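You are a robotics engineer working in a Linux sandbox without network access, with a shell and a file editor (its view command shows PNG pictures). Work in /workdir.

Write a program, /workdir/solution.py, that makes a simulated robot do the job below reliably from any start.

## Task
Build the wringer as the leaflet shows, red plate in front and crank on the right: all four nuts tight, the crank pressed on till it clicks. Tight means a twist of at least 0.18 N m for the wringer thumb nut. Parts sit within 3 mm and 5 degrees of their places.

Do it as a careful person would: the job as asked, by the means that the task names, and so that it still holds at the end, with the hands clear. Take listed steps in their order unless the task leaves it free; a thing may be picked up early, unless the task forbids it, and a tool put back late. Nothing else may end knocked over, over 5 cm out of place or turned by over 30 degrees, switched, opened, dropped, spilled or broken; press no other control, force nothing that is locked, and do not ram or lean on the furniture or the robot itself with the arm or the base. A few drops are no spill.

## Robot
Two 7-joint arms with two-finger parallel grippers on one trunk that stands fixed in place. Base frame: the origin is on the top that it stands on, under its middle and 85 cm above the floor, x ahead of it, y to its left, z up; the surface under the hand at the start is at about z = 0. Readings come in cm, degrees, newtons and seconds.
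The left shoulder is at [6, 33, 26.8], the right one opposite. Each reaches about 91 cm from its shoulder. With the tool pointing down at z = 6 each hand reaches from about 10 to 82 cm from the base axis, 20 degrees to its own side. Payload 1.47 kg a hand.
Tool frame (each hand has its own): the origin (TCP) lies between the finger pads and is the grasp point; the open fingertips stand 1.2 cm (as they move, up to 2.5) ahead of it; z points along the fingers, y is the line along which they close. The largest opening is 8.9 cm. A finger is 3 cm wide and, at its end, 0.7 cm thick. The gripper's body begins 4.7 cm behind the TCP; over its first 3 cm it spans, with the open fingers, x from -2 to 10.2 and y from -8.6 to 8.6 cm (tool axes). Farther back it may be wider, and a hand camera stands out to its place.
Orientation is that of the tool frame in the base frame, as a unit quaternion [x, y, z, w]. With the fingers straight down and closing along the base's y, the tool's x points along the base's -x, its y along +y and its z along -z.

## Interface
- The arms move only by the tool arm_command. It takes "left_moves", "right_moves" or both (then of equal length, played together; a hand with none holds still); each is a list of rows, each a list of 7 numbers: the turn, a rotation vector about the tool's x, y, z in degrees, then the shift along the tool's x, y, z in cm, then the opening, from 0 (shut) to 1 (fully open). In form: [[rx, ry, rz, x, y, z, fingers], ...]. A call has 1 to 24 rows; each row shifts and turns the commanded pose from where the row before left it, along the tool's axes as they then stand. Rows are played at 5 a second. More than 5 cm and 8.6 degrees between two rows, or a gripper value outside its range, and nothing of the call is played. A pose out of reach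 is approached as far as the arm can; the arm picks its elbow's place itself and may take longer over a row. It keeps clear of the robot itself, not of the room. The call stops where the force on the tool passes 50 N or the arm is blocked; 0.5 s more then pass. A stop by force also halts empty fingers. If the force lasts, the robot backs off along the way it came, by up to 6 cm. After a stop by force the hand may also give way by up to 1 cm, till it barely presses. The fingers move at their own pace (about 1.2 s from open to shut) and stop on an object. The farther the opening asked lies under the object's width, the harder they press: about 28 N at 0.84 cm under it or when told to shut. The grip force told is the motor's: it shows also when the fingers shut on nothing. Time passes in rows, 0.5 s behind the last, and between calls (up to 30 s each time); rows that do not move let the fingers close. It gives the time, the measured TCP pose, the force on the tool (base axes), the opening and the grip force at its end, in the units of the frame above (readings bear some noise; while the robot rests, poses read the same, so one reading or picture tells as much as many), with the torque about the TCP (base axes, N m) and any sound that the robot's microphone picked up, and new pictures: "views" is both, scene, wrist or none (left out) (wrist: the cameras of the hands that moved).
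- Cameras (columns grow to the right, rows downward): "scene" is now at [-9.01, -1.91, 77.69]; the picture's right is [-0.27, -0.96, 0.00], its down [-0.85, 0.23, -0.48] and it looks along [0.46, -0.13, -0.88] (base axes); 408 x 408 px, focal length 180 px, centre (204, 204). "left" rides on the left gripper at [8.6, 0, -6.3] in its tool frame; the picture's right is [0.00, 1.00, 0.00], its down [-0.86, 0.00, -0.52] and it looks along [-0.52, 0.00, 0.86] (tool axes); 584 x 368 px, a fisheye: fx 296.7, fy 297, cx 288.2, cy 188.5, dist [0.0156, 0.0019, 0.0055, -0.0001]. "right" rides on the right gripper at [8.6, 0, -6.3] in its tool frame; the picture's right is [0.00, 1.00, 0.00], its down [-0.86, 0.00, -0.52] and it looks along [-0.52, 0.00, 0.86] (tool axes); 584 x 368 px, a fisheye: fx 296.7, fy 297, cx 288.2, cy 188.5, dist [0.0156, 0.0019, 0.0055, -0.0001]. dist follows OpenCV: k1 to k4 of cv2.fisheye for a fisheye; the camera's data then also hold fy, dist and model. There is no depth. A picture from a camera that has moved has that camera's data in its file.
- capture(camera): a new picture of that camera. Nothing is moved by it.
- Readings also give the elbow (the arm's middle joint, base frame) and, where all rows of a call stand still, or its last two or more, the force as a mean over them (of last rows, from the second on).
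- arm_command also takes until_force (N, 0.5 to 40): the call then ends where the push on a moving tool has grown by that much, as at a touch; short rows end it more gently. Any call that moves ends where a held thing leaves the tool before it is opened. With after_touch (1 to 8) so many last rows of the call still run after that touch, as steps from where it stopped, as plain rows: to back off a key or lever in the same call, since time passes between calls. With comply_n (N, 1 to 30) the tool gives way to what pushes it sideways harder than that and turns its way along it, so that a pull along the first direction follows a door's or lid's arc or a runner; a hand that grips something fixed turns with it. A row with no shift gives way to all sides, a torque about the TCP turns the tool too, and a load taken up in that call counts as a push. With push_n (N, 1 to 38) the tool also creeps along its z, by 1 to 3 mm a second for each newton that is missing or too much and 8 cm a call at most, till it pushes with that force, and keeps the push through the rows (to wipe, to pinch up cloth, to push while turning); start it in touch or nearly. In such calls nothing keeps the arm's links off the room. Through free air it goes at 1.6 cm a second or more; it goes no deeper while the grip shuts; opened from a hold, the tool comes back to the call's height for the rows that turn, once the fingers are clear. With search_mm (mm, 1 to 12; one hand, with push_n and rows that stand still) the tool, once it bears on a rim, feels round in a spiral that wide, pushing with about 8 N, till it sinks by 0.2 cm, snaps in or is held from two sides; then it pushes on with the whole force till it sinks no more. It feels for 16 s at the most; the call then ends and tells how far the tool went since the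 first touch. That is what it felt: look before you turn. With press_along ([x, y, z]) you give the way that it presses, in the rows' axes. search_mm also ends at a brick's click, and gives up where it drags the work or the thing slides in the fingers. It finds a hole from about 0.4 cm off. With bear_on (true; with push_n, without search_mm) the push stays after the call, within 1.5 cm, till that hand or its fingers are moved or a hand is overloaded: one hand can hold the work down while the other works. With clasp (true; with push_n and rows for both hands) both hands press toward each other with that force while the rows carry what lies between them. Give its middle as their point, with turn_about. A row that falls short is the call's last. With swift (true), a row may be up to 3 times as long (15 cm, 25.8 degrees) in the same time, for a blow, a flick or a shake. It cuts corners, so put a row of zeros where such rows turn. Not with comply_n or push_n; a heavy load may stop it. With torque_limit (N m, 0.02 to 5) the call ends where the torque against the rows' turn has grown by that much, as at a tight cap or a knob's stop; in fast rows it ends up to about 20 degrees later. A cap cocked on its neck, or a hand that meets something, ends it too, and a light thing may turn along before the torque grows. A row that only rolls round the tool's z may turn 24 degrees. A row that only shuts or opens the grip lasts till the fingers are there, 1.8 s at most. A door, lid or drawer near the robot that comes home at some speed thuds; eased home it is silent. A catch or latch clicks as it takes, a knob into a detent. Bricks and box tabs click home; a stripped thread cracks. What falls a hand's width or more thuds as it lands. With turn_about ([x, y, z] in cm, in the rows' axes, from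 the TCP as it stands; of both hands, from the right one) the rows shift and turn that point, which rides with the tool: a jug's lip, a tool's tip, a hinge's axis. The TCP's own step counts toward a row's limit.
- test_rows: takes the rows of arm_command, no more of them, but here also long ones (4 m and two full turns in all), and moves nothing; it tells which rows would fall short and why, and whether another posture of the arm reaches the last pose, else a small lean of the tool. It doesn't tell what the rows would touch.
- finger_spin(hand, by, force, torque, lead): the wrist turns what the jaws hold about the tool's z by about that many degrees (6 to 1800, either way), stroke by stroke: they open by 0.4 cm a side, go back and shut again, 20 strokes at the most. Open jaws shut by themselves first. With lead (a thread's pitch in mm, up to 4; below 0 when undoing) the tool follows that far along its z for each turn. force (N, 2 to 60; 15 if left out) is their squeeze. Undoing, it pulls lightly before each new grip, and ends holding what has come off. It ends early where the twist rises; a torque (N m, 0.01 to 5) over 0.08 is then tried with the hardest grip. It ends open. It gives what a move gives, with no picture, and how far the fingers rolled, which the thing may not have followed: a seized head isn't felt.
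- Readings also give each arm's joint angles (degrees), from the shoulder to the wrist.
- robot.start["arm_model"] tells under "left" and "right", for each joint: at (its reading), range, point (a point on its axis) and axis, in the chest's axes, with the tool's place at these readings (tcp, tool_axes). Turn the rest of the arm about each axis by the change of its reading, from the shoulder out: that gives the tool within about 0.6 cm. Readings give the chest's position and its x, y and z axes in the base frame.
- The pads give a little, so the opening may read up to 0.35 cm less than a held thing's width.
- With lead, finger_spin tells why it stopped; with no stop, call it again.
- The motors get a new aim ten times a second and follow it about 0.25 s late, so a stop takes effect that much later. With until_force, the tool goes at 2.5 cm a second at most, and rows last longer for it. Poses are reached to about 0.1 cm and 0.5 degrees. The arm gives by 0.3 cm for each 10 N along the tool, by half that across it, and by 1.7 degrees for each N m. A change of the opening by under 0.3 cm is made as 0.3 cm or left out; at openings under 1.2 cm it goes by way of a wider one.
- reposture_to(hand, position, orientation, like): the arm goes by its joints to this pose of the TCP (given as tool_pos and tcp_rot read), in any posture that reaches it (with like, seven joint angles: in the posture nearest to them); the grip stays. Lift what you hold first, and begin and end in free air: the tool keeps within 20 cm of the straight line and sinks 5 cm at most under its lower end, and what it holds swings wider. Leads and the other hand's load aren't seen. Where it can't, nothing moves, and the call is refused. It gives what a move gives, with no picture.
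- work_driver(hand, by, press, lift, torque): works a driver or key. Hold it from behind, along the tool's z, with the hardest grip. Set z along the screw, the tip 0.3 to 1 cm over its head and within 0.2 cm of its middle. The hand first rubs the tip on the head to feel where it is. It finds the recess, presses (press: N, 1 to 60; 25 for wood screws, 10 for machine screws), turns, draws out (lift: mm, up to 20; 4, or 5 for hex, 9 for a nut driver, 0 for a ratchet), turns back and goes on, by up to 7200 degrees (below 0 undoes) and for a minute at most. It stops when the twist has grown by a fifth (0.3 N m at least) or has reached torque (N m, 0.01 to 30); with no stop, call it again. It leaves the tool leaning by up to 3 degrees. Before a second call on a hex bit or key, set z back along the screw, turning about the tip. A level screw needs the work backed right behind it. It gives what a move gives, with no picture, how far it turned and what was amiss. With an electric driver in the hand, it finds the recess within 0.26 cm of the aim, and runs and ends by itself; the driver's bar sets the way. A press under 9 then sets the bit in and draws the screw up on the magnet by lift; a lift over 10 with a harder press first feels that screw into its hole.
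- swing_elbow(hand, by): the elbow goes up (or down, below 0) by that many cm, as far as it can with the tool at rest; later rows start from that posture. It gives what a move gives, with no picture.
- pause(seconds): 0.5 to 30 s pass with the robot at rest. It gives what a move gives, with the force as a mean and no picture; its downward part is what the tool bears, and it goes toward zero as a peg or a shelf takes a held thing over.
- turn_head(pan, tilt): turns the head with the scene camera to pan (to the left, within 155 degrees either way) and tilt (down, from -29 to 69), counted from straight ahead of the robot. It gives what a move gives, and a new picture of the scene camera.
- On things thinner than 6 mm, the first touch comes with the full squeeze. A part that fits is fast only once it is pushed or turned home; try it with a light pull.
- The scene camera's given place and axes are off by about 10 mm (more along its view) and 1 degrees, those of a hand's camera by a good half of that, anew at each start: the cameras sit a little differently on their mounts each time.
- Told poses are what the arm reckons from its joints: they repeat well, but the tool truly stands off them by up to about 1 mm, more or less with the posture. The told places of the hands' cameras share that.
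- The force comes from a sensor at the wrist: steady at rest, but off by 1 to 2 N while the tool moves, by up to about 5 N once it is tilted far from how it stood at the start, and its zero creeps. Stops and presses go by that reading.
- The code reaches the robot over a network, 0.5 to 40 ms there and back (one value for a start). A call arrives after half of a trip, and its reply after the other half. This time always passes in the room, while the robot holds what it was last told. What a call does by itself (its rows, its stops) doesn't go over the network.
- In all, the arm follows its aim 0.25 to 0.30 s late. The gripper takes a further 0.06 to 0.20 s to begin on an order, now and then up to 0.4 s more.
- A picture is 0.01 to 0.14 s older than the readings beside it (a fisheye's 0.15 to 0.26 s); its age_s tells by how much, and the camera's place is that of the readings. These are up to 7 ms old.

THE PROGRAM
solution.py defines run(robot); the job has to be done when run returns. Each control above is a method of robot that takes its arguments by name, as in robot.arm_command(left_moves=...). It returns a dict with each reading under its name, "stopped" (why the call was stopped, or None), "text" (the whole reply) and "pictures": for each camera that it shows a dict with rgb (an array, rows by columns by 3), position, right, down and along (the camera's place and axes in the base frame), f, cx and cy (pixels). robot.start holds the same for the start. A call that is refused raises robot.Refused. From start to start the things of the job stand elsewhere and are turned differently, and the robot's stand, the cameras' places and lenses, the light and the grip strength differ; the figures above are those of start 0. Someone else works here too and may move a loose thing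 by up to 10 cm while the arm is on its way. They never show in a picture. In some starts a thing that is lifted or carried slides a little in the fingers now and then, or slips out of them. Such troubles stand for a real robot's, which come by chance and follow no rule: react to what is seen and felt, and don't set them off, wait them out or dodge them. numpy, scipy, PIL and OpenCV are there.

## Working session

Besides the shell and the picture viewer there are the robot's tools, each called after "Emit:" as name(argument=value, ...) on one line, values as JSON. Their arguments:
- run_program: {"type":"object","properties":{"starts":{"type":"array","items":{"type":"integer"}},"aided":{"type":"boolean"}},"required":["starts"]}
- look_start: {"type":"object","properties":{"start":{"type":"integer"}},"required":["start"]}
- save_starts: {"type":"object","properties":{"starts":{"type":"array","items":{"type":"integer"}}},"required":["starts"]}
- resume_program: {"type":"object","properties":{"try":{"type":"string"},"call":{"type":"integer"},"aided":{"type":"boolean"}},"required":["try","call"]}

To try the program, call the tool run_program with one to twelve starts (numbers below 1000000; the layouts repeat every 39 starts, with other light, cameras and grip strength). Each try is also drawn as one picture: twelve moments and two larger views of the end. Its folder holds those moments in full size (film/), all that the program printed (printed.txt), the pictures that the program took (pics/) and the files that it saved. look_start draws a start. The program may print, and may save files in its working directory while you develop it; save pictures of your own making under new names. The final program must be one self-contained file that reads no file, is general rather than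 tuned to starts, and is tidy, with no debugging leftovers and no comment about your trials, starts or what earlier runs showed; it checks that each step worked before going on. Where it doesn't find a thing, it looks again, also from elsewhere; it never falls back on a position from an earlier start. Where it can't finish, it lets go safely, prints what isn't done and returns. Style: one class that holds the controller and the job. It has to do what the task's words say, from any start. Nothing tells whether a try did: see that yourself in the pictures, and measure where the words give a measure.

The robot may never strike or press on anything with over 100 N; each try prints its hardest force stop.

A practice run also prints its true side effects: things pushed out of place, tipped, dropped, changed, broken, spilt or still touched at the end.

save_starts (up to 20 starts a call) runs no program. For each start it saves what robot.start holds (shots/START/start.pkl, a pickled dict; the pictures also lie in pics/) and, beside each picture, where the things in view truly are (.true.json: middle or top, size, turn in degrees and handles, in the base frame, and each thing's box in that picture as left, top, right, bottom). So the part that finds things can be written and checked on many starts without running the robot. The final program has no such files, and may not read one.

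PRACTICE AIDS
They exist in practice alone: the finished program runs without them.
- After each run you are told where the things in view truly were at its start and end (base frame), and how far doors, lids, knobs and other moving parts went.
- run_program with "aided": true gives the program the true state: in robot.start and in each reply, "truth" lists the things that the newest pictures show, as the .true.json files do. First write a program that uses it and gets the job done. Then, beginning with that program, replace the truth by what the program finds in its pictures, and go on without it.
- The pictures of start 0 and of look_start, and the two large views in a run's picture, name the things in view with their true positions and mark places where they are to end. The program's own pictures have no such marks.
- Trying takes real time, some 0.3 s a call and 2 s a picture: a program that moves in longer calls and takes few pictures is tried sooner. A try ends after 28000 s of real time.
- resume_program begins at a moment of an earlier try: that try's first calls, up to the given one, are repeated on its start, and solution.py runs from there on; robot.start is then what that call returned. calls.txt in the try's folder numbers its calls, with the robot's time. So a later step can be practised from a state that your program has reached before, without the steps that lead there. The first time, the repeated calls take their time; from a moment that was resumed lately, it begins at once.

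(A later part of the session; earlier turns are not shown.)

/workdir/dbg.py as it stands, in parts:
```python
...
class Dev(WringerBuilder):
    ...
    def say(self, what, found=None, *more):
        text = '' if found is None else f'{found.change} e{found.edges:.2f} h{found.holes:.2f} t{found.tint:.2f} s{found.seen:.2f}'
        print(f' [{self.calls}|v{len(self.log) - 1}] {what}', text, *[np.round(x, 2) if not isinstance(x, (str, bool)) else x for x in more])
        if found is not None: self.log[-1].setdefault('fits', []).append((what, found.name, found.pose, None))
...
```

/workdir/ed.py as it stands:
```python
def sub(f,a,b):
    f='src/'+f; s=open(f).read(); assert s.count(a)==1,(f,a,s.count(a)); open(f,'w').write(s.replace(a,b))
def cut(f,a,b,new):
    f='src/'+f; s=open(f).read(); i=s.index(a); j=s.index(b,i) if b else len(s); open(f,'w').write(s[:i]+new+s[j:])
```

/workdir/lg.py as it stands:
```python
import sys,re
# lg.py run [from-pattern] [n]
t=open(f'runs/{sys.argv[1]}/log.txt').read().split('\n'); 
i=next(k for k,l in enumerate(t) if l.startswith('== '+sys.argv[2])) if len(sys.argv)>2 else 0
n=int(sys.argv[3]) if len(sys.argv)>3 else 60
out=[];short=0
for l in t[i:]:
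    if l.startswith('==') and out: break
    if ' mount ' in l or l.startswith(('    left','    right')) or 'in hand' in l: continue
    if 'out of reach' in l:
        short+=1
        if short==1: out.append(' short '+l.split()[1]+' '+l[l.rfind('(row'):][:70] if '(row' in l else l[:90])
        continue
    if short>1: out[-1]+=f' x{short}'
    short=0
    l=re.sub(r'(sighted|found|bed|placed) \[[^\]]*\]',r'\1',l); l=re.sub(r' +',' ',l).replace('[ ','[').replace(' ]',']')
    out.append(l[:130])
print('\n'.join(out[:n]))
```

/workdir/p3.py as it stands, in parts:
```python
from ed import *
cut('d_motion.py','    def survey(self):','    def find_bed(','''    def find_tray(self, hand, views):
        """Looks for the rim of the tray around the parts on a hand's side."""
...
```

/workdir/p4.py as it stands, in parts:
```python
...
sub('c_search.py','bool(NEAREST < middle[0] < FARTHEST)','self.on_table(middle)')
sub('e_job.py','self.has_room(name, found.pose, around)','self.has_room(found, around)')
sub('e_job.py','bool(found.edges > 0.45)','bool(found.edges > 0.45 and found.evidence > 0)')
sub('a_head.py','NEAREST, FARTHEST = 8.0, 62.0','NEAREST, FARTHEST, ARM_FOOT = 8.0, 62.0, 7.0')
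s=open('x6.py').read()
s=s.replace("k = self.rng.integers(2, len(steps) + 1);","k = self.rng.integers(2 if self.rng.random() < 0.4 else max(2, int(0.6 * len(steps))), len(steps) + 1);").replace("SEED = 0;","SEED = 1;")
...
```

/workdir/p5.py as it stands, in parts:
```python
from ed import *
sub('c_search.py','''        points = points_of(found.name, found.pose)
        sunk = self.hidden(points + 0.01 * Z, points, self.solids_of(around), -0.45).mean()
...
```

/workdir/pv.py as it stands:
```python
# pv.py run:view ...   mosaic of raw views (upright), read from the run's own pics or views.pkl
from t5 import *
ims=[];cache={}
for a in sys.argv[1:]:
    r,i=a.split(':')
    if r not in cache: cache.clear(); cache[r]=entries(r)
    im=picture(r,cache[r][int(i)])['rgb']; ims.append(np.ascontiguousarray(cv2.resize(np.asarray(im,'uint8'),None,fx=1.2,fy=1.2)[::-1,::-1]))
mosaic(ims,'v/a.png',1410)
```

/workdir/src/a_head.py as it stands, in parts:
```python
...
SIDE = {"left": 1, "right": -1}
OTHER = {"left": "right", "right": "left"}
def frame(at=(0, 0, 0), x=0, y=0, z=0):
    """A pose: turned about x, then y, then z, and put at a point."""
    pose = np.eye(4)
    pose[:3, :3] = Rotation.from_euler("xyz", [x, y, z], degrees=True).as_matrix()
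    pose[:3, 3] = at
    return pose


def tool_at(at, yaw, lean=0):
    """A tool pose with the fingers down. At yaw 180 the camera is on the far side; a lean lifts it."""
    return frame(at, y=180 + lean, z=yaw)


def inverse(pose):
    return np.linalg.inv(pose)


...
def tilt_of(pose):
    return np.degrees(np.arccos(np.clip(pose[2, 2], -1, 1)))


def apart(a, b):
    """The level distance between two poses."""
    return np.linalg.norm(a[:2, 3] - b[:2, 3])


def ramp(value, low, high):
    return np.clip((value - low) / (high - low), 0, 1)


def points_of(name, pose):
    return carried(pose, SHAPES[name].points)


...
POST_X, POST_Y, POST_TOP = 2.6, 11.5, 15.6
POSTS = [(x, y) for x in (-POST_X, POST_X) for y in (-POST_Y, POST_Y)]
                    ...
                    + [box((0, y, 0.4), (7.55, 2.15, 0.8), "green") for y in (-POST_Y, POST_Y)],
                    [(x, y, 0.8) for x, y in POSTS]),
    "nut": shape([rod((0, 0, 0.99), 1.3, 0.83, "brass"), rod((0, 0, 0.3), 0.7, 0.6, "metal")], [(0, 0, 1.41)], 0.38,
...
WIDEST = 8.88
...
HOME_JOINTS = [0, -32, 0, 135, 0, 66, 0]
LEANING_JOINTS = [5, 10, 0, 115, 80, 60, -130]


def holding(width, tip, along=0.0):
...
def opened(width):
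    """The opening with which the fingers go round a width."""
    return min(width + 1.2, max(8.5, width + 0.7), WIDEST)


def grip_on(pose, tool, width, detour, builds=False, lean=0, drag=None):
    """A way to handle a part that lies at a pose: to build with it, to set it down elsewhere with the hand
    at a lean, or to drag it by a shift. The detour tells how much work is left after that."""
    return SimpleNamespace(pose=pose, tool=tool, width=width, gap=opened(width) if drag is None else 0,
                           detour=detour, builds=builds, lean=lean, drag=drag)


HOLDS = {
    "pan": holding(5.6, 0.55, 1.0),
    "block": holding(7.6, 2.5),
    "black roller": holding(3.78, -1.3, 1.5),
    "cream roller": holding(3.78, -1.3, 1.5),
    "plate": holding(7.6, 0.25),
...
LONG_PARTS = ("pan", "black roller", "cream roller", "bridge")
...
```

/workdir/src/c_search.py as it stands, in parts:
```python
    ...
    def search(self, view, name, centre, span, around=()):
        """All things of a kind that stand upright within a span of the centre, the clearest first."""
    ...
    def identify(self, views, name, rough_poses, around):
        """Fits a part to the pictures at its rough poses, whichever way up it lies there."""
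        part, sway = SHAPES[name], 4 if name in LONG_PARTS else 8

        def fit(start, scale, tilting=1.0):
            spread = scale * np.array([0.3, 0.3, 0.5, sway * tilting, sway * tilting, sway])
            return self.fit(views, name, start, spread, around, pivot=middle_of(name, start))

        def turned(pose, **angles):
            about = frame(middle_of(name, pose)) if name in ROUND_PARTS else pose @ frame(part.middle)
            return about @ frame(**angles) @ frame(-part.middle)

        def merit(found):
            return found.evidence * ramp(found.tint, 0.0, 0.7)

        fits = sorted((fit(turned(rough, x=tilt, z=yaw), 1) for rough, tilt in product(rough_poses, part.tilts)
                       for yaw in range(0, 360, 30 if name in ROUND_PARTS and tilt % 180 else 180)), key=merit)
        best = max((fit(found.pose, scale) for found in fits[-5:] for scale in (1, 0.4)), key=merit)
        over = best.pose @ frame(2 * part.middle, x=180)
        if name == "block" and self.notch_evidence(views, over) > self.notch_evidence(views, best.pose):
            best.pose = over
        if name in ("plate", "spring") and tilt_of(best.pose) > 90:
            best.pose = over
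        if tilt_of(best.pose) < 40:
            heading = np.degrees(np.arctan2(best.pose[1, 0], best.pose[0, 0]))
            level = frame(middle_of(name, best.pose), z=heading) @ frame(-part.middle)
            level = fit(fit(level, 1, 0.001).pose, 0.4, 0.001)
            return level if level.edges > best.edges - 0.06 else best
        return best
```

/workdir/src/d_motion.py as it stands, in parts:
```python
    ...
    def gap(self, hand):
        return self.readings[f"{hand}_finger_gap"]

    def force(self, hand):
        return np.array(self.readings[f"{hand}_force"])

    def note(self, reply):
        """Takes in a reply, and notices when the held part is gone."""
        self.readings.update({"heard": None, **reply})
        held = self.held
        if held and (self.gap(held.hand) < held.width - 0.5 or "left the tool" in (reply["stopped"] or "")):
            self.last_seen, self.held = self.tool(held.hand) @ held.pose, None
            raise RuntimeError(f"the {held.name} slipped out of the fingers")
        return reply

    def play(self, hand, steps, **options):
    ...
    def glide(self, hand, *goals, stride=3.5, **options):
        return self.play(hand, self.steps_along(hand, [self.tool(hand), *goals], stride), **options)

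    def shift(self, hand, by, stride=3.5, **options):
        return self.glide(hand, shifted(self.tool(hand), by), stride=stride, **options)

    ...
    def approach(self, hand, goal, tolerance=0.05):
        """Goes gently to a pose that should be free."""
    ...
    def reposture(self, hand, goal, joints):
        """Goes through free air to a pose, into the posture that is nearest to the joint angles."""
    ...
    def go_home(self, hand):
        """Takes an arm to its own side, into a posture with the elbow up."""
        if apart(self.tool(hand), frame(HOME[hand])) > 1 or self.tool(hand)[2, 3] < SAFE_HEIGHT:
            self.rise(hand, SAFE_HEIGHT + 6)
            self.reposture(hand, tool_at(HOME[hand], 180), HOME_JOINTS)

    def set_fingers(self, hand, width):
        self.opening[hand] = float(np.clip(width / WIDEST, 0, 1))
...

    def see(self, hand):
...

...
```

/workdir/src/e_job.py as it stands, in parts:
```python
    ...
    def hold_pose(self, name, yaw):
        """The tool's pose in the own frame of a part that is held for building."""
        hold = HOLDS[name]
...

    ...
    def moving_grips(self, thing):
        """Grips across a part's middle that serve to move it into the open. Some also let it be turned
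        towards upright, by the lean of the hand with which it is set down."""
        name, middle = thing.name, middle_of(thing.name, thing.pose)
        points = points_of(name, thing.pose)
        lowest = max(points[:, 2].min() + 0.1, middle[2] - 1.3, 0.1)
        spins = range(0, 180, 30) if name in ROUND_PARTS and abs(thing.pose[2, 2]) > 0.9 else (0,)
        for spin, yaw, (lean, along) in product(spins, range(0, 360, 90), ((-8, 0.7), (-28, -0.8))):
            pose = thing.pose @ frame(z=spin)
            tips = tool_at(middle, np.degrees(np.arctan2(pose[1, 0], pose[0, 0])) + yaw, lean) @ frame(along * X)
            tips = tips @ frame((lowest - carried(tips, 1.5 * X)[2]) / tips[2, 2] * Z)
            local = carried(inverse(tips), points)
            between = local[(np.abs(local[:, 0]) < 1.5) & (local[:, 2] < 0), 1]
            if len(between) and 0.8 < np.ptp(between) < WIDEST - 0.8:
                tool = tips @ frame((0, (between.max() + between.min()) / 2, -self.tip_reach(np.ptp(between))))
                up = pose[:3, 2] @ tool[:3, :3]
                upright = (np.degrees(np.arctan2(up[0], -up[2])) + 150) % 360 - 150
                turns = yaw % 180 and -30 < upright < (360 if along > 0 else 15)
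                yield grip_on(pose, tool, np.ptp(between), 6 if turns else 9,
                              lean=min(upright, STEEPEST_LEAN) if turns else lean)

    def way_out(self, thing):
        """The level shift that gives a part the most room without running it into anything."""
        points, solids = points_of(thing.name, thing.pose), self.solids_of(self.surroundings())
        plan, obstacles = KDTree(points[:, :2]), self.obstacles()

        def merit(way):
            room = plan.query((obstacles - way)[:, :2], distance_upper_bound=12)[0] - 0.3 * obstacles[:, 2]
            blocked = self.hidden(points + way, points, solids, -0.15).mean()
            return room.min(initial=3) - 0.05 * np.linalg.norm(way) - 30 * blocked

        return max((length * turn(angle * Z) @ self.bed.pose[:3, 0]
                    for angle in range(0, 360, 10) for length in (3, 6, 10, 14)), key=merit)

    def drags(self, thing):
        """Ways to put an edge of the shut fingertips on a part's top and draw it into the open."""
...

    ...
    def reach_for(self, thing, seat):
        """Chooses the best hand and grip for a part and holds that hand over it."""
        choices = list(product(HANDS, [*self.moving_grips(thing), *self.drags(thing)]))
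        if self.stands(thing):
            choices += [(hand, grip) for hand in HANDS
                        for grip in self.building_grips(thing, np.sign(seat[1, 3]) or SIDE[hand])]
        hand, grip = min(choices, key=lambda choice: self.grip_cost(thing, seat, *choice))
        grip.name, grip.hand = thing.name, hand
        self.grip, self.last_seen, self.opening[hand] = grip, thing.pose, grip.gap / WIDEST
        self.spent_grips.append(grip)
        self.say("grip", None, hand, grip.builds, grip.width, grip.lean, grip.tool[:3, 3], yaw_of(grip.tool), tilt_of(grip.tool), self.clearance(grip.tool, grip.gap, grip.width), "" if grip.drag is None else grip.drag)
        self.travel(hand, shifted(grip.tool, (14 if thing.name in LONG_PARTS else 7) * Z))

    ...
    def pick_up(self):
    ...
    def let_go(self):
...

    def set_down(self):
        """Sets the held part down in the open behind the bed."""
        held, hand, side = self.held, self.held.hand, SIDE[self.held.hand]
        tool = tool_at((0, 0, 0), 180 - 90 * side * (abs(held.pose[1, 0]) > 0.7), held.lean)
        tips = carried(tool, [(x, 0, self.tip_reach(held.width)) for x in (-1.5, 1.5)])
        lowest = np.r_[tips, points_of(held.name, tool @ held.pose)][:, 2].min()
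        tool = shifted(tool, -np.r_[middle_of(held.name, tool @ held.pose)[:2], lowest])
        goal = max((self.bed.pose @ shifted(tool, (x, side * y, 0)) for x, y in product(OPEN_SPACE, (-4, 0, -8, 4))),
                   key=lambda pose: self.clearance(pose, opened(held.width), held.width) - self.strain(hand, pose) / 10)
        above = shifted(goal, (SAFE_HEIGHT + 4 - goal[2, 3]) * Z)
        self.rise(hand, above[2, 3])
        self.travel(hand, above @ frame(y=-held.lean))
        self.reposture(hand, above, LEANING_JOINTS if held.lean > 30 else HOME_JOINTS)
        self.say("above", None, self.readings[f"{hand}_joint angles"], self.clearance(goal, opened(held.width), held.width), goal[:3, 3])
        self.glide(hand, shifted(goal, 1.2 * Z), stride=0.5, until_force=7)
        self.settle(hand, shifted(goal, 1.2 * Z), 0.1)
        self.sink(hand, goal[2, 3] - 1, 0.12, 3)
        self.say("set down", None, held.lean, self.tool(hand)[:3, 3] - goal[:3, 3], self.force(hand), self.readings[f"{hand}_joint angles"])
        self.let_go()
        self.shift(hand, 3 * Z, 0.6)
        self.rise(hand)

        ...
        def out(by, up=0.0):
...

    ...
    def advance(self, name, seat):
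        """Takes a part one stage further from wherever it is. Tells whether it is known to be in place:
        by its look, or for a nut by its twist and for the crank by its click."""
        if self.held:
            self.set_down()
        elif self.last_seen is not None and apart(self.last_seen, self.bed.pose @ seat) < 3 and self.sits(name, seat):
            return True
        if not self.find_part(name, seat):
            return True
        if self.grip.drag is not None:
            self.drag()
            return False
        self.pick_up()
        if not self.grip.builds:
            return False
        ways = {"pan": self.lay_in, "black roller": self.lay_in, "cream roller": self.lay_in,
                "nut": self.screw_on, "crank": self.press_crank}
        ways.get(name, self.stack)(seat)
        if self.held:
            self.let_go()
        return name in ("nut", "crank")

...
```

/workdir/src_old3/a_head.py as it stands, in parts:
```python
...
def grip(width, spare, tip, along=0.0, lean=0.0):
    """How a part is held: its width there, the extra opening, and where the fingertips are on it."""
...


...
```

View /workdir/v/a.png

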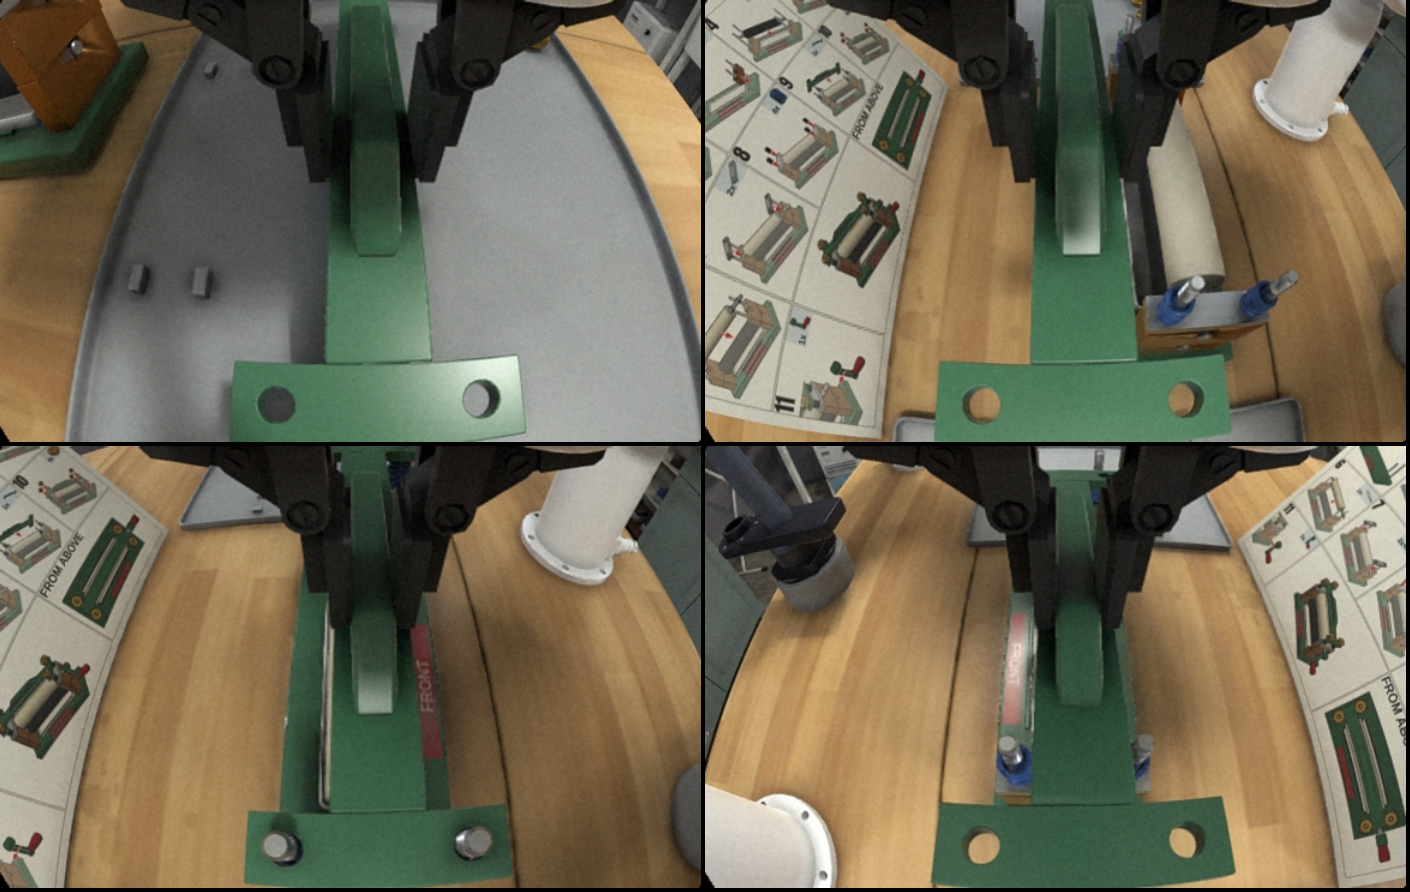

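```bash
cd /workdir && cat > t39.py <<'EOF'
import glob,re,numpy as np,collections
cnt=collections.Counter(); 
for f in sorted(glob.glob('runs/0[12][0-9]_*/log.txt')):
    if int(f[5:8])<17: continue
    T=open(f).read().split('\n'); name=None; out=[]
    for i,l in enumerate(T):
        if l.startswith('=='): name=l.split()[2]
        if 'gripped' in l: cnt[name]+=1; g=l.split(']')[0][2:].split('|')[0]; hand='left' if 'left' in l else 'right'
        if 'slipped out' in l:
            k=[x for x in T[i+1:i+3] if x.strip().startswith(hand)]
            prev=[x for x in T[max(0,i-3):i] if '[stop]' in x]
            out.append(f"OUT {name} {re.sub(' +',' ',k[0].strip()[5:]) if k else ''} {'stop' if prev and 'left the tool' in prev[-1] else 'gap'}")
        k=re.search(r'in hand \[([^\]]*)\] e([\d.]+) h([\d.]+) t([\d.]+) s([\d.]+) ([\d.]+) \[([^\]]*)\] \[([^\]]*)\]',l)
        if k and float(k[6])>float(k[2])+.08 and name not in('nut','spring'): out.append(f"slid {name} {np.array(k[7].split(),float).round(2)} {np.array(k[8].split(),float).round(0)} e{k[2]}/{k[6]}")
    if out: print(f[5:-8],' | '.join(out))
print(cnt)
EOF
python t39.py
```

```text
017_start2 OUT pan  [ 23.97 -14.76 23.95] 1.2 stop
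018_start40 OUT plate  [ 37.63 -57.69 5.28] 6.08 stop
018_start42 slid black [-0.02  0.01  0.51] [ 4. -0.  0.] e0.39/0.66
018_start45 slid pan [ 0.02 -0.01  0.45] [-2. -0.  0.] e0.77/0.89 | slid cream [-0.08 -0.05 -0.18] [ 2. -0. -0.] e0.58/0.69 | slid plate [-0.01 -0.   -0.03] [ 2. -0. -0.] e0.85/0.93 | OUT nut  [ 29.58 -37.63 24.09] 0.0 stop
019_start1 slid None [ 0.16  0.05 -0.1 ] [ 2. -2. -0.] e0.88/0.97
019_start11 slid None [ 0.11 -0.04 -0.18] [ 3. -0.  0.] e0.63/0.72 | slid None [ 0.13 -0.03 -0.21] [ 4. -0.  0.] e0.58/0.69
019_start13 slid None [ 0.11  0.02 -0.21] [-3.  0. -0.] e0.68/0.77 | slid None [ 0.05  0.02 -0.21] [ 5. -0. -0.] e0.56/0.67 | slid None [ 0.1   0.02 -0.19] [ 4. -0. -0.] e0.58/0.68
019_start15 slid None [ 0.17 -0.01 -0.21] [ 6. -0. -0.] e0.60/0.68
019_start3 slid None [ 0.14  0.01 -0.23] [4. 0. 0.] e0.46/0.6 | slid None [ 0.26 -0.01 -0.23] [ 2. -2. -0.] e0.81/0.91
019_start30 slid None [-0.3  -0.01  0.29] [-0.  0.  0.] e0.60/0.74 | slid None [ 0.48 -0.08 -0.62] [ 5.  0. -0.] e0.53/0.66 | slid None [ 0.12 -0.01 -0.2 ] [ 4. -0. -0.] e0.56/0.65
019_start46 slid None [ 0.3  -0.04 -0.26] [ 2. -2.  0.] e0.74/0.83
019_start9 slid None [ 0.18 -0.04 -0.19] [3. 0. 0.] e0.68/0.77 | slid None [ 0.19  0.   -0.25] [ 5. -0.  0.] e0.58/0.66 | slid None [ 0.32 -0.02 -0.26] [ 2. -2. -0.] e0.75/0.84
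020_start1 slid -1 [ 0.16  0.07 -0.08] [-5.  0.  0.] e0.54/0.66
020_start11 slid -1 [0.01 0.02 0.03] [ 4.  0. -0.] e0.59/0.72 | OUT 1 [ 47.34 -12.98 11.02] 0.0 stop
020_start3 slid -1 [-0.4   0.01  0.49] [ 0. -0. -0.] e0.55/0.77 | slid -1 [ 0.4   0.03 -0.37] [-4. -0.  0.] e0.46/0.64 | slid 1 [ 0.24  0.05 -0.23] [ 2. -2. -0.] e0.79/0.91
020_start7 slid 1 [ 0.17  0.04 -0.24] [-5.  0.  0.] e0.65/0.75
020_start9 slid -1 [ 0.08  0.03 -0.14] [ 4.  0. -0.] e0.63/0.74 | slid -1 [ 0.25  0.04 -0.17] [ 2. -2.  0.] e0.75/0.87
021_start52 OUT block  [ 49.07 -52.69 19.06] 6.41 stop
021_start53 OUT nut  [45.5 -6.18 28.16] 0.0 gap
021_start55 OUT plate  [ 37.69 -57.71 5.19] 6.43 stop | OUT bridge [39.51 15.7 6.16] 0.0 stop | OUT nut [24.97 22.76 6.56] 0.0 stop | OUT nut  [ 24.99 -54.64 6.5 ] 0.0 stop | OUT crank  [42.56 -8.45 5.16] 6.72 stop | OUT crank  [43.02 -9.77 20.94] 6.8 stop
021_start57 slid black [-0.07  0.02  0.43] [ 4. -0. -0.] e0.49/0.7
021_start60 OUT pan  [ 34.93 -15.84 24. ] 4.4 stop | slid black [-0.02  0.08 -0.27] [-1. -0.  0.] e0.74/0.84 | slid black [0.06 0.06 0.14] [ 3. -0.  1.] e0.61/0.74 | OUT spring  [45.52 -7.94 10.19] 0.0 stop | OUT nut [24.98 28.25 21.51] 0.0 stop | OUT nut [ 45.94 -15.37 3.99] 0.0 stop | OUT nut  [ 25.18 -54.47 6.51] 0.0 stop | OUT crank  [32.15 -0.9 12.67] 7.6 stop
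021_start62 slid plate [-0.32 -0.03  0.3 ] [ 1. -0.  0.] e0.71/0.8
021_start63 slid black [-0.09 -0.01 -0.1 ] [ 0.  0. -0.] e0.67/0.76 | slid plate [-0.29  0.02  0.22] [2. 0. 0.] e0.72/0.8
022_start52 OUT 1 [24.91 27.78 6.47] 0.0 stop
022_start54 OUT 1 [35.06 18.45 28.17] 0.0 stop | slid 1 [ 0.32  0.02 -0.29] [ 2. -2.  0.] e0.71/0.87 | OUT 1  stop | OUT 1 [ 44.45 -14.07 17.4 ] 6.35 stop | OUT 1 [ 48.22 -10.74 5.87] 0.0 stop
022_start57 OUT -1  [ 39.68 -14.28 25.85] 4.39 stop
022_start60 OUT 1 [43.58 25.72 7.53] 6.4 stop
022_start62 slid 1 [ 0.37  0.01 -0.39] [ 3. -3.  0.] e0.70/0.82
023_start64 OUT plate  [43.51 -4.94 20.96] 0.0 stop | slid plate [-0.15 -0.03  0.17] [ 1. -0. -0.] e0.76/0.89 | OUT nut  [45.15 -6.42 28.2 ] 0.0 stop
023_start66 OUT pan  [ 38.84 -19.44 22.51] 4.41 stop | slid plate [-0.15  0.    0.15] [ 1.  0. -0.] e0.79/0.89 | slid crank [-0.11 -0.07  0.22] [ 0. -1.  1.] e0.41/0.57
023_start69 slid black [0.53 0.05 0.  ] [-0. -0.  0.] e0.69/0.77
023_start72 OUT pan  [ 40.95 -48.22 16.54] 4.4 stop | OUT pan  [ 40.34 -36.45 24.02] 4.4 stop | OUT pan  [ 40.42 -18.02 24.06] 4.45 gap | OUT block [42.28 23.1 24.07] 6.44 stop
024_start77 OUT bridge [51.33 3.35 5.79] 0.0 stop
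024_start78 OUT pan  [ 31.19 -14.06 18.57] 4.4 stop | slid plate [0.02 0.05 0.13] [-1.  0. -0.] e0.79/0.88 | OUT nut  [ 22.96 -59.63 18.91] 0.0 stop
024_start79 OUT block [ 45.62 -15.81 21.95] 6.36 stop | OUT nut [32.43 17.39 27.16] 0.0 stop | OUT nut [ 45.61 -15.51 6.96] 0.0 stop
024_start80 slid pan [ 0.04 -0.01  0.47] [-2. -0. -0.] e0.62/0.73 | OUT pan  [32.1 -9.64 8.23] 4.4 stop | slid block [-0.08  0.05  0.5 ] [-1. -0.  0.] e0.41/0.87 | slid block [-0.09  0.04  0.59] [-2. -0.  0.] e0.42/0.89 | slid plate [-0.1   0.05  0.09] [ 1. -0.  0.] e0.74/0.84 | OUT plate  [45.59 -3.66 4.98] 6.36 stop | OUT plate  [45.52 -4.55 17.41] 6.36 stop
024_start82 slid crank [ 0.04 -0.01 -0.09] [-0. -0. -0.] e0.59/0.67
024_start84 OUT pan  [ 29.44 -14.07 5.8 ] 4.4 stop | OUT block  [ 43.58 -57.77 7.5 ] 6.4 stop | slid plate [-0.26 -0.01  0.19] [ 1. -0.  0.] e0.73/0.84
024_start85 OUT block [43.58 20.64 7.54] 6.4 stop | OUT bridge  [ 42.64 -16.67 7.01] 0.0 stop | OUT bridge [ 42.41 -15. 24.51] 0.0 stop
024_start86 OUT plate  [ 37.42 -57.08 5.05] 6.4 stop
024_start87 OUT nut [24.97 28.46 6.31] 0.0 stop
025_start103 OUT plate  [45.45 -4.15 4.54] 6.4 stop | OUT nut [24.93 27.55 19.07] 0.0 stop
025_start104 OUT block [48.9 25.86 21.54] 6.4 stop | OUT nut [24.9 28.42 6.41] 0.0 stop
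025_start105 OUT pan  [ 30.9 -14.36 17.15] 4.39 stop
025_start106 OUT pan  [ 31.42 -14.86 10.69] 4.4 stop | OUT plate  [ 36.16 -50.83 23.97] 6.41 stop | OUT bridge [ 31.46 -10.7 17.6 ] 1.4 gap
025_start107 OUT plate  [ 32.63 -23.01 23.99] 6.38 stop
025_start108 OUT block [43.37 30.59 19.93] 6.4 stop | OUT block [49.06 30.53 6.89] 6.4 stop | slid block [-0.06  0.01  0.56] [-1.  0. -0.] e0.30/0.88 | slid plate [-0.07  0.    0.03] [-1.  0. -0.] e0.89/0.98
025_start109 slid plate [-0.02  0.   -0.07] [ 2. -0. -0.] e0.81/0.93
025_start111 OUT block [48.93 25.57 7.26] 6.39 stop | slid block [-0.15  0.04  0.75] [-1. -0. -0.] e0.33/0.89 | OUT plate [37.66 25.69 15.45] 6.45 stop | slid plate [-0.19  0.05  0.19] [-2. -0.  0.] e0.69/0.83 | slid bridge [-0.09  0.02  0.09] [ 1.  1. -0.] e0.70/0.79 | OUT nut [26.19 19.13 23.97] 0.0 stop
Counter({'block': 310, 'spring': 247, 'nut': 217, 'plate': 157, None: 121, 'bridge': 95, 'pan': 79, 'black': 76, 'cream': 70, '-1': 70, 'crank': 55, '1': 54})
```

```bash
cd /workdir && python lg.py 025_start107 "8 plate" 90
```

```text
== 8 plate [0. -11.5 9.9] call 346 t 717.5 real 1263
 [346|v55] grip right True 7.6 0 [37.63 -52.67 2.34] 179.94 179.98 0.3 
 [352|v56] found e0.95 h1.00 t1.00 s1.00 [0.03 -0.05 -0.01]
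 [360|v56] gripped right 7.6 [0.05 -0.07 -0.05] [0.4 -0.5 1.1]
 [stop] 363 stopped in row 18 (right hand): the held thing left the tool
 [text] 363 heard: thud
Trying again: the plate slipped out of the fingers.
 [368|v59] bed e0.92 h0.00 t0.23 s0.70
 [368|v59] placed e0.88 h1.00 t0.00 s0.86
 [371|v60] bed e0.93 h0.00 t0.00 s0.73
 [371|v60] placed e0.86 h1.00 t0.00 s0.84
 [374|v61] bed e0.89 h0.00 t0.03 s0.63
 [374|v61] placed e0.85 h0.95 t0.02 s0.84
 [383|v64] sighted e0.85 h0.96 t0.05 s0.70 139.8 [32.01 -20.08 9.57] 1.73
 [383|v64] sighted e0.95 h0.94 t0.84 s0.84 176.12 [34.82 -24.51 0.49] 0.0
 [383|v64] grip right False 7.55 -8.0 [35.19 -25.34 2.] 114.38 172.0 0.1 
 [388|v65] found e0.98 h1.00 t0.75 s1.00 [0.01 0.04 -0.01]
 [397|v65] gripped right 7.6 [-0.1 0.01 0.02] [1.3 -0.9 0.3]
 [401|v65] above [0. 9.2 42.8 99.1 -12.2 79.9 -44.1] 1.0 [45.54 -3.63 1.97]
 [406|v65] set down -8.0 [0.01 0.06 0.18] [1.1 -0.5 0.5] [8.1 30.9 32.1 116.8 -31.5 46. -28.4]
 [418|v68] sighted e0.95 h1.00 t0.89 s1.00 215.12 [45.55 -4.45 0.53] 5.91
 [418|v68] grip right False 7.56 -2.11 [45.57 -3.54 2.] 269.11 172.0 1.0 
 [429|v68] gripped right 7.6 [-0.01 0.04 -0.11] [0.7 -0.7 0.4]
 [433|v68] above [-6.8 5.3 45.9 103.6 -5.3 74. -49.3] 1.0 [45.53 -3.69 1.92]
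 [438|v68] set down -2.11 [0.07 -0.03 0.15] [0.6 -0.9 -0.1] [3. 29.8 34.6 120.7 -29.6 39.4 -31.2]
 [450|v71] sighted e0.96 h1.00 t0.89 s1.00 222.67 [45.6 -4.51 0.55] 7.47
 [450|v71] grip right False 7.55 -20.54 [45.6 -4.48 2.31] 269.21 152.0 1.0 
 [461|v71] gripped right 7.6 [0.08 0.08 0.09] [1.6 -1.1 0.8]
 [465|v71] above [38.3 13. 5.5 91.7 -15.9 89.9 -44.] 1.0 [45.53 -4.63 2.33]
 [470|v71] set down -20.54 [0.03 -0. 0.17] [0.9 -0.9 1.3] [37.1 30.5 4.9 110.1 -21.4 55.5 -33.1]
 [483|v74] sighted e0.94 h1.00 t0.88 s1.00 220.23 [45.57 -4.54 0.55] 7.71
 [483|v74] grip right False 0 0 [44.99 -5.53 3.83] 239.67 172.0 1.0 [2.31 1.92 -0.]
 [489|v74] pressing [-0.03 -0.01 -0.21] [-1.6 -1.1 4.1]
 [490|v74] dragged [2.3 1.85 0.] [-1.4 -1.1 3.9]
 [501|v77] sighted e0.95 h1.00 t0.89 s1.00 210.35 [47.87 -2.65 0.52] 5.65
 [501|v77] grip right False 7.55 -2.36 [47.88 -1.73 2.] 269.19 172.0 0.1 
 [512|v77] gripped right 7.6 [-0.08 -0.03 0.06] [1. -0.6 0.2]
 [516|v77] above [-6.6 5.3 45.8 103.6 -5.7 74.2 -48.7] 1.0 [45.53 -3.77 2.07]
 [522|v77] set down -2.36 [0.08 -0.02 0.16] [0.7 -0.9 0.5] [2.2 29.7 35.3 120.9 -29.9 39.4 -31.8]
 [534|v80] sighted e0.93 h0.97 t0.89 s1.00 212.39 [45.62 -4.52 0.52] 6.68
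 [534|v80] grip right False 7.56 -14.65 [45.61 -5.43 2.] 89.73 172.0 1.0 
 [544|v80] gripped right 7.6 [0.05 -0.07 0.08] [0.8 -0.6 0.3]
 [549|v80] above [26.1 12. 18.1 93.1 -14.1 86.3 -43.3] 1.0 [45.54 -3.34 1.96]
 [554|v80] set down -14.65 [-0.01 0.01 0.1] [0.8 -0.8 0.4] [27.4 30.3 14.5 112.3 -24.1 50.6 -31.6]
 [566|v83] sighted e0.95 h1.00 t0.89 s1.00 215.65 [45.53 -4.63 0.49] 7.84
 [566|v83] grip right False 0 0 [45.53 -4.8 4.] 269.67 152.0 1.0 [2.31 1.92 -0.]
 [572|v83] pressing [0.03 0.03 -0.15] [-1.4 -1.6 4.7]
 [573|v83] dragged [2.33 1.84 0.02] [-1.4 -1. 4.2]
 [584|v86] sighted e0.95 h1.00 t0.89 s1.00 214.08 [47.86 -2.78 0.53] 8.04
 [584|v86] grip right False 7.56 -20.0 [47.86 -2.74 2.31] 269.38 152.0 0.1 
 [593|v86] gripped right 7.6 [0.03 -0.02 0.04] [1.5 -0.8 1.1]
 [597|v86] above [37.8 12.6 5.6 92.2 -15.3 89.3 -44.2] 1.0 [45.53 -4.74 2.3]
 [601|v86] set down -20.0 [-0.01 0.03 0.15] [1. -1. 1.3] [36.8 30.1 4.8 110.9 -21.1 54.4 -33.7]
 [614|v89] sighted e0.94 h1.00 t0.89 s1.00 208.8 [45.54 -4.38 0.53] 6.64
 [614|v89] grip right False 7.56 -28 [45.54 -4.42 2.31] 89.36 152.0 1.0 
 [626|v89] gripped right 7.6 [0.03 -0. 0.12] [1.2 -0.6 1.6]
 [631|v89] above [47.7 18.2 -2.5 85.7 -18.4 96.5 -43.4] 1.0 [45.53 -4.45 2.48]
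 [636|v89] set down -28 [0.01 -0.06 0.02] [1.5 -0.8 0.8] [45.1 34.6 -1.4 104.1 -21.1 63.1 -32.6]
 [649|v92] sighted e0.88 h1.00 t0.90 s1.00 163.64 [45.52 -4.58 0.5] 0.0
 [649|v92] grip right True 7.6 0 [45.52 -4.58 1.94] 269.84 180.0 1.0 
 [653|v93] found e0.98 h1.00 t0.72 s1.00 [0.03 -0.01 -0.01]
 [658|v93] gripped right 7.6 [0.07 0.06 0.03] [-0.2 -1.3 1.8]
 [664|v95] bed e0.88 h0.00 t0.05 s0.58
 [668|v95] enter -0.55 [0.2 -0.3 0.1]
 [669|v95] slide True [0.2 -0.3 0.] [0. 0. 0.] -0.0 [0. -0.5 0.3]
 [670|v95] slide True [0. -0.5 0.] [0. 0. 0.] 0.05 [0.3 -0.1 1.8]
 [671|v95] seat 0.4 [-0.5 -0.2 1.8]
 [675|v96] bed e0.89 h0.00 t0.19 s0.71
 [675|v96] placed e0.97 h1.00 t1.00 s0.89
```

```bash
cd /workdir && python lg.py 025_start103 "8 plate" 70
```

```text
== 8 plate [0. -11.5 9.9] call 307 t 678.6 real 1215
 [307|v54] grip right True 7.6 0 [35.71 -52.02 2.35] 178.84 179.99 0.3 
 [313|v55] found e0.94 h1.00 t1.00 s1.00 [0.01 -0.04 0.]
 [318|v55] gripped right 6.43 [0.07 -0.02 0.07] [0.3 0.3 1.9]
Trying again: the fingers missed the plate.
 [341|v62] sighted e0.96 h1.00 t1.00 s1.00 186.44 [45.2 -52.82 0.84] 0.0
 [341|v62] grip right False 2.0 -8 [45.48 -53.82 3.15] 105.54 172.0 1.0 
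 [345|v63] found e0.95 h1.00 t1.00 s1.00 [-0.01 0.03 0.]
 [353|v63] gripped right 1.98 [0.02 0.05 0.04] [-0.1 0.4 0.2]
 [357|v63] above [33.6 3.2 0.9 103.5 4.9 79.8 36.7] 1.0 [43.36 -4.9 2.91]
 [361|v63] set down -8 [0.04 0.03 -0.07] [0.4 0.2 0.4] [32.8 22.5 2.5 122.7 6. 41.4 33.2]
 [373|v66] sighted e0.97 h1.00 t0.89 s1.00 226.43 [42.42 -4.87 0.48] 6.65
 [373|v66] grip right False 2.04 -8 [43.46 -4.9 2.81] 176.81 172.0 1.0 
 [384|v66] gripped right 1.98 [-0.02 -0.14 0.08] [0. 0.3 0.8]
 [388|v66] above [33.4 3.2 1.1 103.5 4.9 79.7 36.3] 1.0 [43.4 -4.86 3.06]
 [391|v66] set down -8 [0.07 -0.01 -0.17] [0.1 0.1 0.3] [32.7 22.5 2.5 122.6 6. 41.4 33.3]
 [403|v69] sighted e0.97 h1.00 t0.89 s1.00 220.49 [42.45 -4.9 0.52] 6.78
 [403|v69] grip right False 0 0 [41.43 -5.41 3.78] 206.92 172.0 1.0 [3. -0.16 -0.01]
 [409|v69] pressing [0.01 0.03 -0.18] [-1.5 -1.2 4.5]
 [410|v69] dragged [2.91 -0.15 0.01] [-2.2 -0.3 4.3]
 [420|v72] sighted e0.96 h1.00 t0.90 s1.00 223.62 [45.38 -5.02 0.51] 6.69
 [420|v72] grip right False 7.55 -1.32 [45.43 -4.1 2.] 266.71 172.0 1.0 
 [427|v72] gripped right 7.62 [0.06 -0.01 0.03] [0. -0.1 0.3]
 [stop] 428 stopped in row 6 (right hand): the held thing left the tool
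Trying again: the plate slipped out of the fingers.
 [440|v76] sighted e0.97 h1.00 t0.89 s1.00 221.99 [45.49 -5.26 0.49] 7.08
 [440|v76] grip right False 7.55 -20.93 [45.49 -5.2 2.31] 270.85 152.0 1.0 
 [451|v76] gripped right 7.62 [0.05 0.01 -0.02] [-0.3 0.1 0.1]
 [455|v76] above [37.9 13. 5.3 91.5 -15.2 90.9 -41.8] 1.0 [45.37 -5.15 2.34]
 [460|v76] set down -20.93 [-0.02 -0.02 0.03] [0.1 -0.1 0.3] [36.7 30.6 4.8 110.2 -20.7 56.2 -31.5]
 [473|v79] sighted e0.90 h1.00 t0.91 s1.00 174.36 [45.36 -4.96 0.45] 0.0
 [473|v79] grip right True 7.6 0 [45.36 -4.96 1.9] 266.66 180.0 1.0 
 [477|v80] found e0.93 h0.94 t0.78 s1.00 [0.05 -0.05 0.01]
 [485|v80] gripped right 7.62 [-0.03 0.02 -0.07] [0. 0.1 0.1]
 [491|v82] bed e0.84 h0.00 t0.05 s0.57
 [498|v82] enter -0.6 [0. 0.2 0.3]
 [499|v82] slide False [0. 0.2 0.] [0. 0. 0.] 0.39 [-0.5 0.7 1.8]
 [stop] 500 stopped in row 3 (right hand): it sank and bears again, or is held from two sides
 [500|v82] felt [-0.05 0.1 -4.01] [-0.6 0.2 1.7]
 [501|v82] seat -0.13 [-0.9 -0.3 1.6]
 [505|v83] bed e0.87 h0.00 t0.28 s0.70
 [505|v83] placed e0.99 h1.00 t1.00 s0.89
```

```bash
cd /workdir && python - <<'EOF'
from ed import *
sub('c_search.py','''            level = fit(fit(level, 1, 0.001).pose, 0.4, 0.001)
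            return level if level.edges > best.edges - 0.06 else best''','''            slight = np.abs(points_of(name, level - best.pose)).max() < 0.35
            level = fit(fit(level, 1, 0.001).pose, 0.4, 0.001)
            return level if slight or level.edges > best.edges - 0.06 else best''')
EOF
python pv.py 025_start100:20 025_start100:22 025_start100:23 025_start100:25
```

```text
(no output)
```

View /workdir/v/a.png

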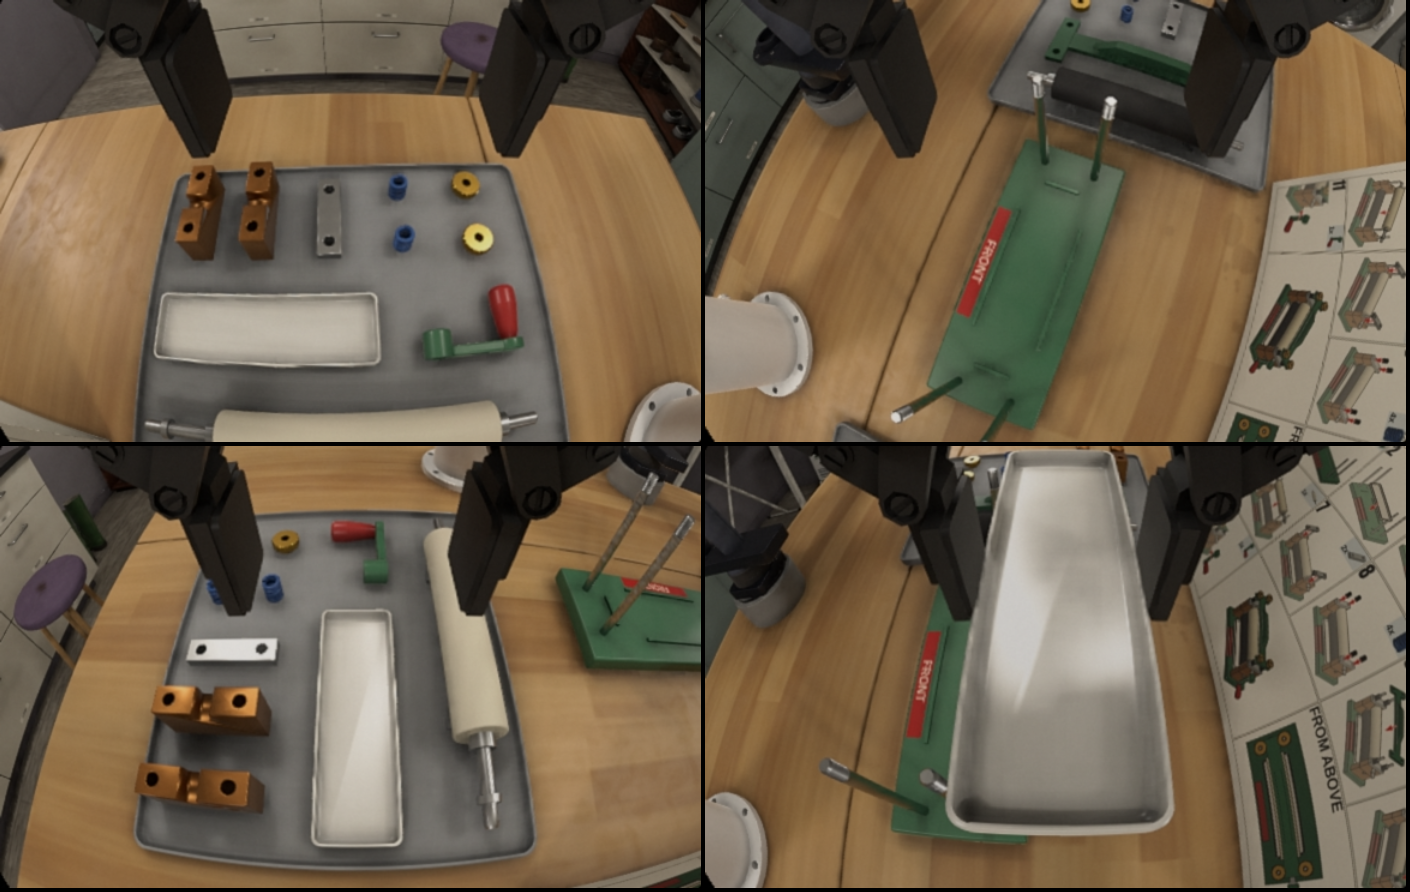

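```bash
cd /workdir && cp -r src src_old7 && python - <<'EOF'
from ed import *
sub('d_motion.py','''        """Takes in a reply, and notices when the held part is gone."""''','''        """Takes in a reply, and notices when the held part slips."""''')
sub('d_motion.py','''            self.last_seen, self.held = self.tool(held.hand) @ held.pose, None
            raise RuntimeError(f"the {held.name} slipped out of the fingers")
        return reply
''','''            self.after_slip()
            raise RuntimeError(f"the {held.name} slipped {'in' if self.held else 'out of'} the fingers")
        return reply

    def after_slip(self):
        """Finds out whether the fingers have shut on a thinner piece. Down on the wringer they let it go."""
        held, self.held = self.held, None
        self.last_seen, asked = self.tool(held.hand) @ held.pose, self.opening[held.hand] * WIDEST
        self.set_fingers(held.hand, asked)
        if self.gap(held.hand) > asked + 0.4:
            self.held, held.width = held, self.gap(held.hand)
            if self.last_seen[2, 3] < POST_TOP and apart(self.last_seen, self.bed.pose) < 17:
                self.let_go()
''')
sub('a_head.py','''                    [(x, y, 0.8) for x, y in POSTS]),''','''                    [(x, y, 0.8) for x, y in POSTS], tilts=(0, 180)),''')
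sub('a_head.py','''def grip_on(pose, tool, width, detour, builds=False, lean=0, drag=None):
    """A way to handle a part that lies at a pose: to build with it, to set it down elsewhere with the hand
    at a lean, or to drag it by a shift. The detour tells how much work is left after that."""
    return SimpleNamespace(pose=pose, tool=tool, width=width, gap=opened(width) if drag is None else 0,
                           detour=detour, builds=builds, lean=lean, drag=drag)''','''def grip_on(pose, tool, width, detour, builds=False, lean=0, drag=None, next_hold=None):
    """A way to handle a part that lies at a pose: to build with it, to set it down elsewhere with the hand
    at a lean, to drag it by a shift, or to pass it into a hold of the other hand. The detour tells how much
    work is left after that."""
    return SimpleNamespace(pose=pose, tool=tool, width=width, gap=opened(width) if drag is None else 0,
                           detour=detour, builds=builds, lean=lean, drag=drag, next_hold=next_hold)''')
sub('a_head.py','''LEANING_JOINTS = [5, 10, 0, 115, 80, 60, -130]
''','''LEANING_JOINTS = [5, 10, 0, 115, 80, 60, -130]
PASSING_PLACE = (38, 0, 36)
''')
sub('c_search.py','''            return found.evidence * ramp(found.tint, 0.0, 0.7)
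''','''            below_table = -points_of(name, found.pose)[:, 2].min()
            return found.evidence * ramp(found.tint, 0.0, 0.7) - 300 * max(0, below_table - 0.5)
''')
sub('e_job.py','''                turns = yaw % 180 and -30 < upright < (360 if along > 0 else 15)''','''                turns = yaw % 180 and -30 < upright < (15 if along < 0 else 60 if name in LONG_PARTS else 360)''')
sub('e_job.py','''    def way_out(self, thing):''','''    def passing_grips(self, thing):
        """Grips on a bridge that lies on its back, beside the place where the other hand is to take it."""
        for yaw in (90, 270) * bool(thing.name == "bridge" and tilt_of(thing.pose) > 140):
            hold = self.hold_pose(thing.name, yaw)
            tool = thing.pose @ frame(1.3 * Z, y=180) @ hold @ frame(-6 * X)
            yield grip_on(thing.pose, tool, HOLDS[thing.name].width, 2, next_hold=hold)

    def way_out(self, thing):''')
sub('e_job.py','''[*self.moving_grips(thing), *self.drags(thing)]''','''[*self.moving_grips(thing), *self.passing_grips(thing), *self.drags(thing)]''')
sub('e_job.py','''    def set_down(self):''','''    def turn_over(self, next_hold):
        """Passes the held part to the other hand, which faces the first and so gets it the other way up."""
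        held, giver, taker = self.held, self.held.hand, OTHER[self.held.hand]
        for hand in (taker, giver):
            self.go_home(hand)
        self.reposture(giver, tool_at(PASSING_PLACE, 180 - 90 * SIDE[giver], 90), HOME_JOINTS)
        part = self.tool(giver) @ held.pose
        self.set_fingers(taker, held.width + 2)
        self.reposture(taker, part @ next_hold @ frame(-14 * Z), HOME_JOINTS)
        self.say("facing", None, self.readings["left_joint angles"], self.readings["right_joint angles"], self.tool(giver)[:3, 3], self.tool(taker)[:3, 3])
        with suppress(RuntimeError):
            self.approach(taker, part @ next_hold)
            self.set_fingers(taker, 0)
        self.say("taken", None, self.gap(taker), self.tool(taker)[:3, 3] - (part @ next_hold)[:3, 3], self.force(taker), self.see(taker).hand)
        if abs(self.gap(taker) - held.width) < 0.3:
            self.held, held.hand, held.pose = held, taker, inverse(self.tool(taker)) @ part
        free = OTHER[held.hand]
        self.set_fingers(free, held.width + 2)
        self.glide(free, self.tool(free) @ frame(-14 * Z), stride=1.0)

    def set_down(self):''')
sub('e_job.py','''        self.pick_up()
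        if not self.grip.builds:''','''        self.pick_up()
        if self.grip.next_hold is not None:
            self.turn_over(self.grip.next_hold)
        if not self.grip.builds:''')
EOF
for s in 84 85 86; do python lg.py 024_start$s "13 bridge" 100 | grep -E "dropped|sighted|slipped" | head -7; echo; done
```

```text
dropped bridge 13 18 [36.72 -2.4 21.25] call 560
 [582|v99] sighted e0.73 h0.93 t0.95 s1.00 501.94 [44.34 -6.43 1.99] 0.0
 [615|v102] sighted e0.69 h0.79 t0.77 s1.00 459.81 [43.03 -12.55 1.94] 0.0
 [648|v105] sighted e0.74 h0.95 t0.92 s1.00 501.49 [42.94 -8.36 1.98] 0.0
 [680|v108] sighted e0.70 h0.82 t0.77 s1.00 492.61 [43.03 -12.58 1.94] 0.0
 [712|v111] sighted e0.74 h0.95 t0.91 s1.00 499.52 [42.95 -8.61 1.99] 0.0
 [743|v114] sighted e0.72 h0.86 t0.78 s1.00 529.79 [43.01 -12.54 1.91] 0.0

dropped bridge 10 17 [38.08 -3.61 21.37] call 1101
 [1123|v216] sighted e0.24 h0.02 t0.66 s0.89 -199.69 [29.58 3.99 1.69] 65.81
 [1123|v216] sighted e0.16 h0.06 t0.58 s0.97 -238.79 [27.06 1.97 1.98] 3.56
 [1133|v219] sighted e0.76 h0.97 t0.95 s1.00 571.38 [34.99 6.44 2.51] 27.6
 [1162|v222] sighted e0.74 h0.86 t0.95 s1.00 532.3 [42.65 -15.93 2.04] 27.26
 [1190|v225] sighted e0.74 h0.89 t0.95 s1.00 540.96 [42.65 -16. 2.09] 27.44
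 [1217|v228] sighted e0.75 h0.94 t0.94 s1.00 626.12 [42.55 -15.94 2.12] 27.28

dropped bridge 11 18 [37.98 0.87 21.41] call 1025
 [1047|v180] sighted e0.74 h0.90 t0.96 s1.00 507.36 [33.95 9.28 2.45] 0.0
 [1075|v183] sighted e0.73 h0.95 t0.90 s1.00 504.71 [45.36 -9.53 2.05] 0.0
 [1104|v186] sighted e0.73 h0.95 t0.90 s1.00 511.07 [45.37 -9.51 2.04] 0.0
 [1132|v189] sighted e0.74 h0.95 t0.89 s1.00 523.81 [45.37 -9.48 2.02] 0.0
 [1153|v192] sighted e0.75 h0.93 t0.76 s1.00 552.37 [45.47 -9.77 1.97] 0.0
 [1185|v195] sighted e0.74 h0.96 t0.90 s1.00 536.32 [42.35 -9.3 2.06] 0.0
```

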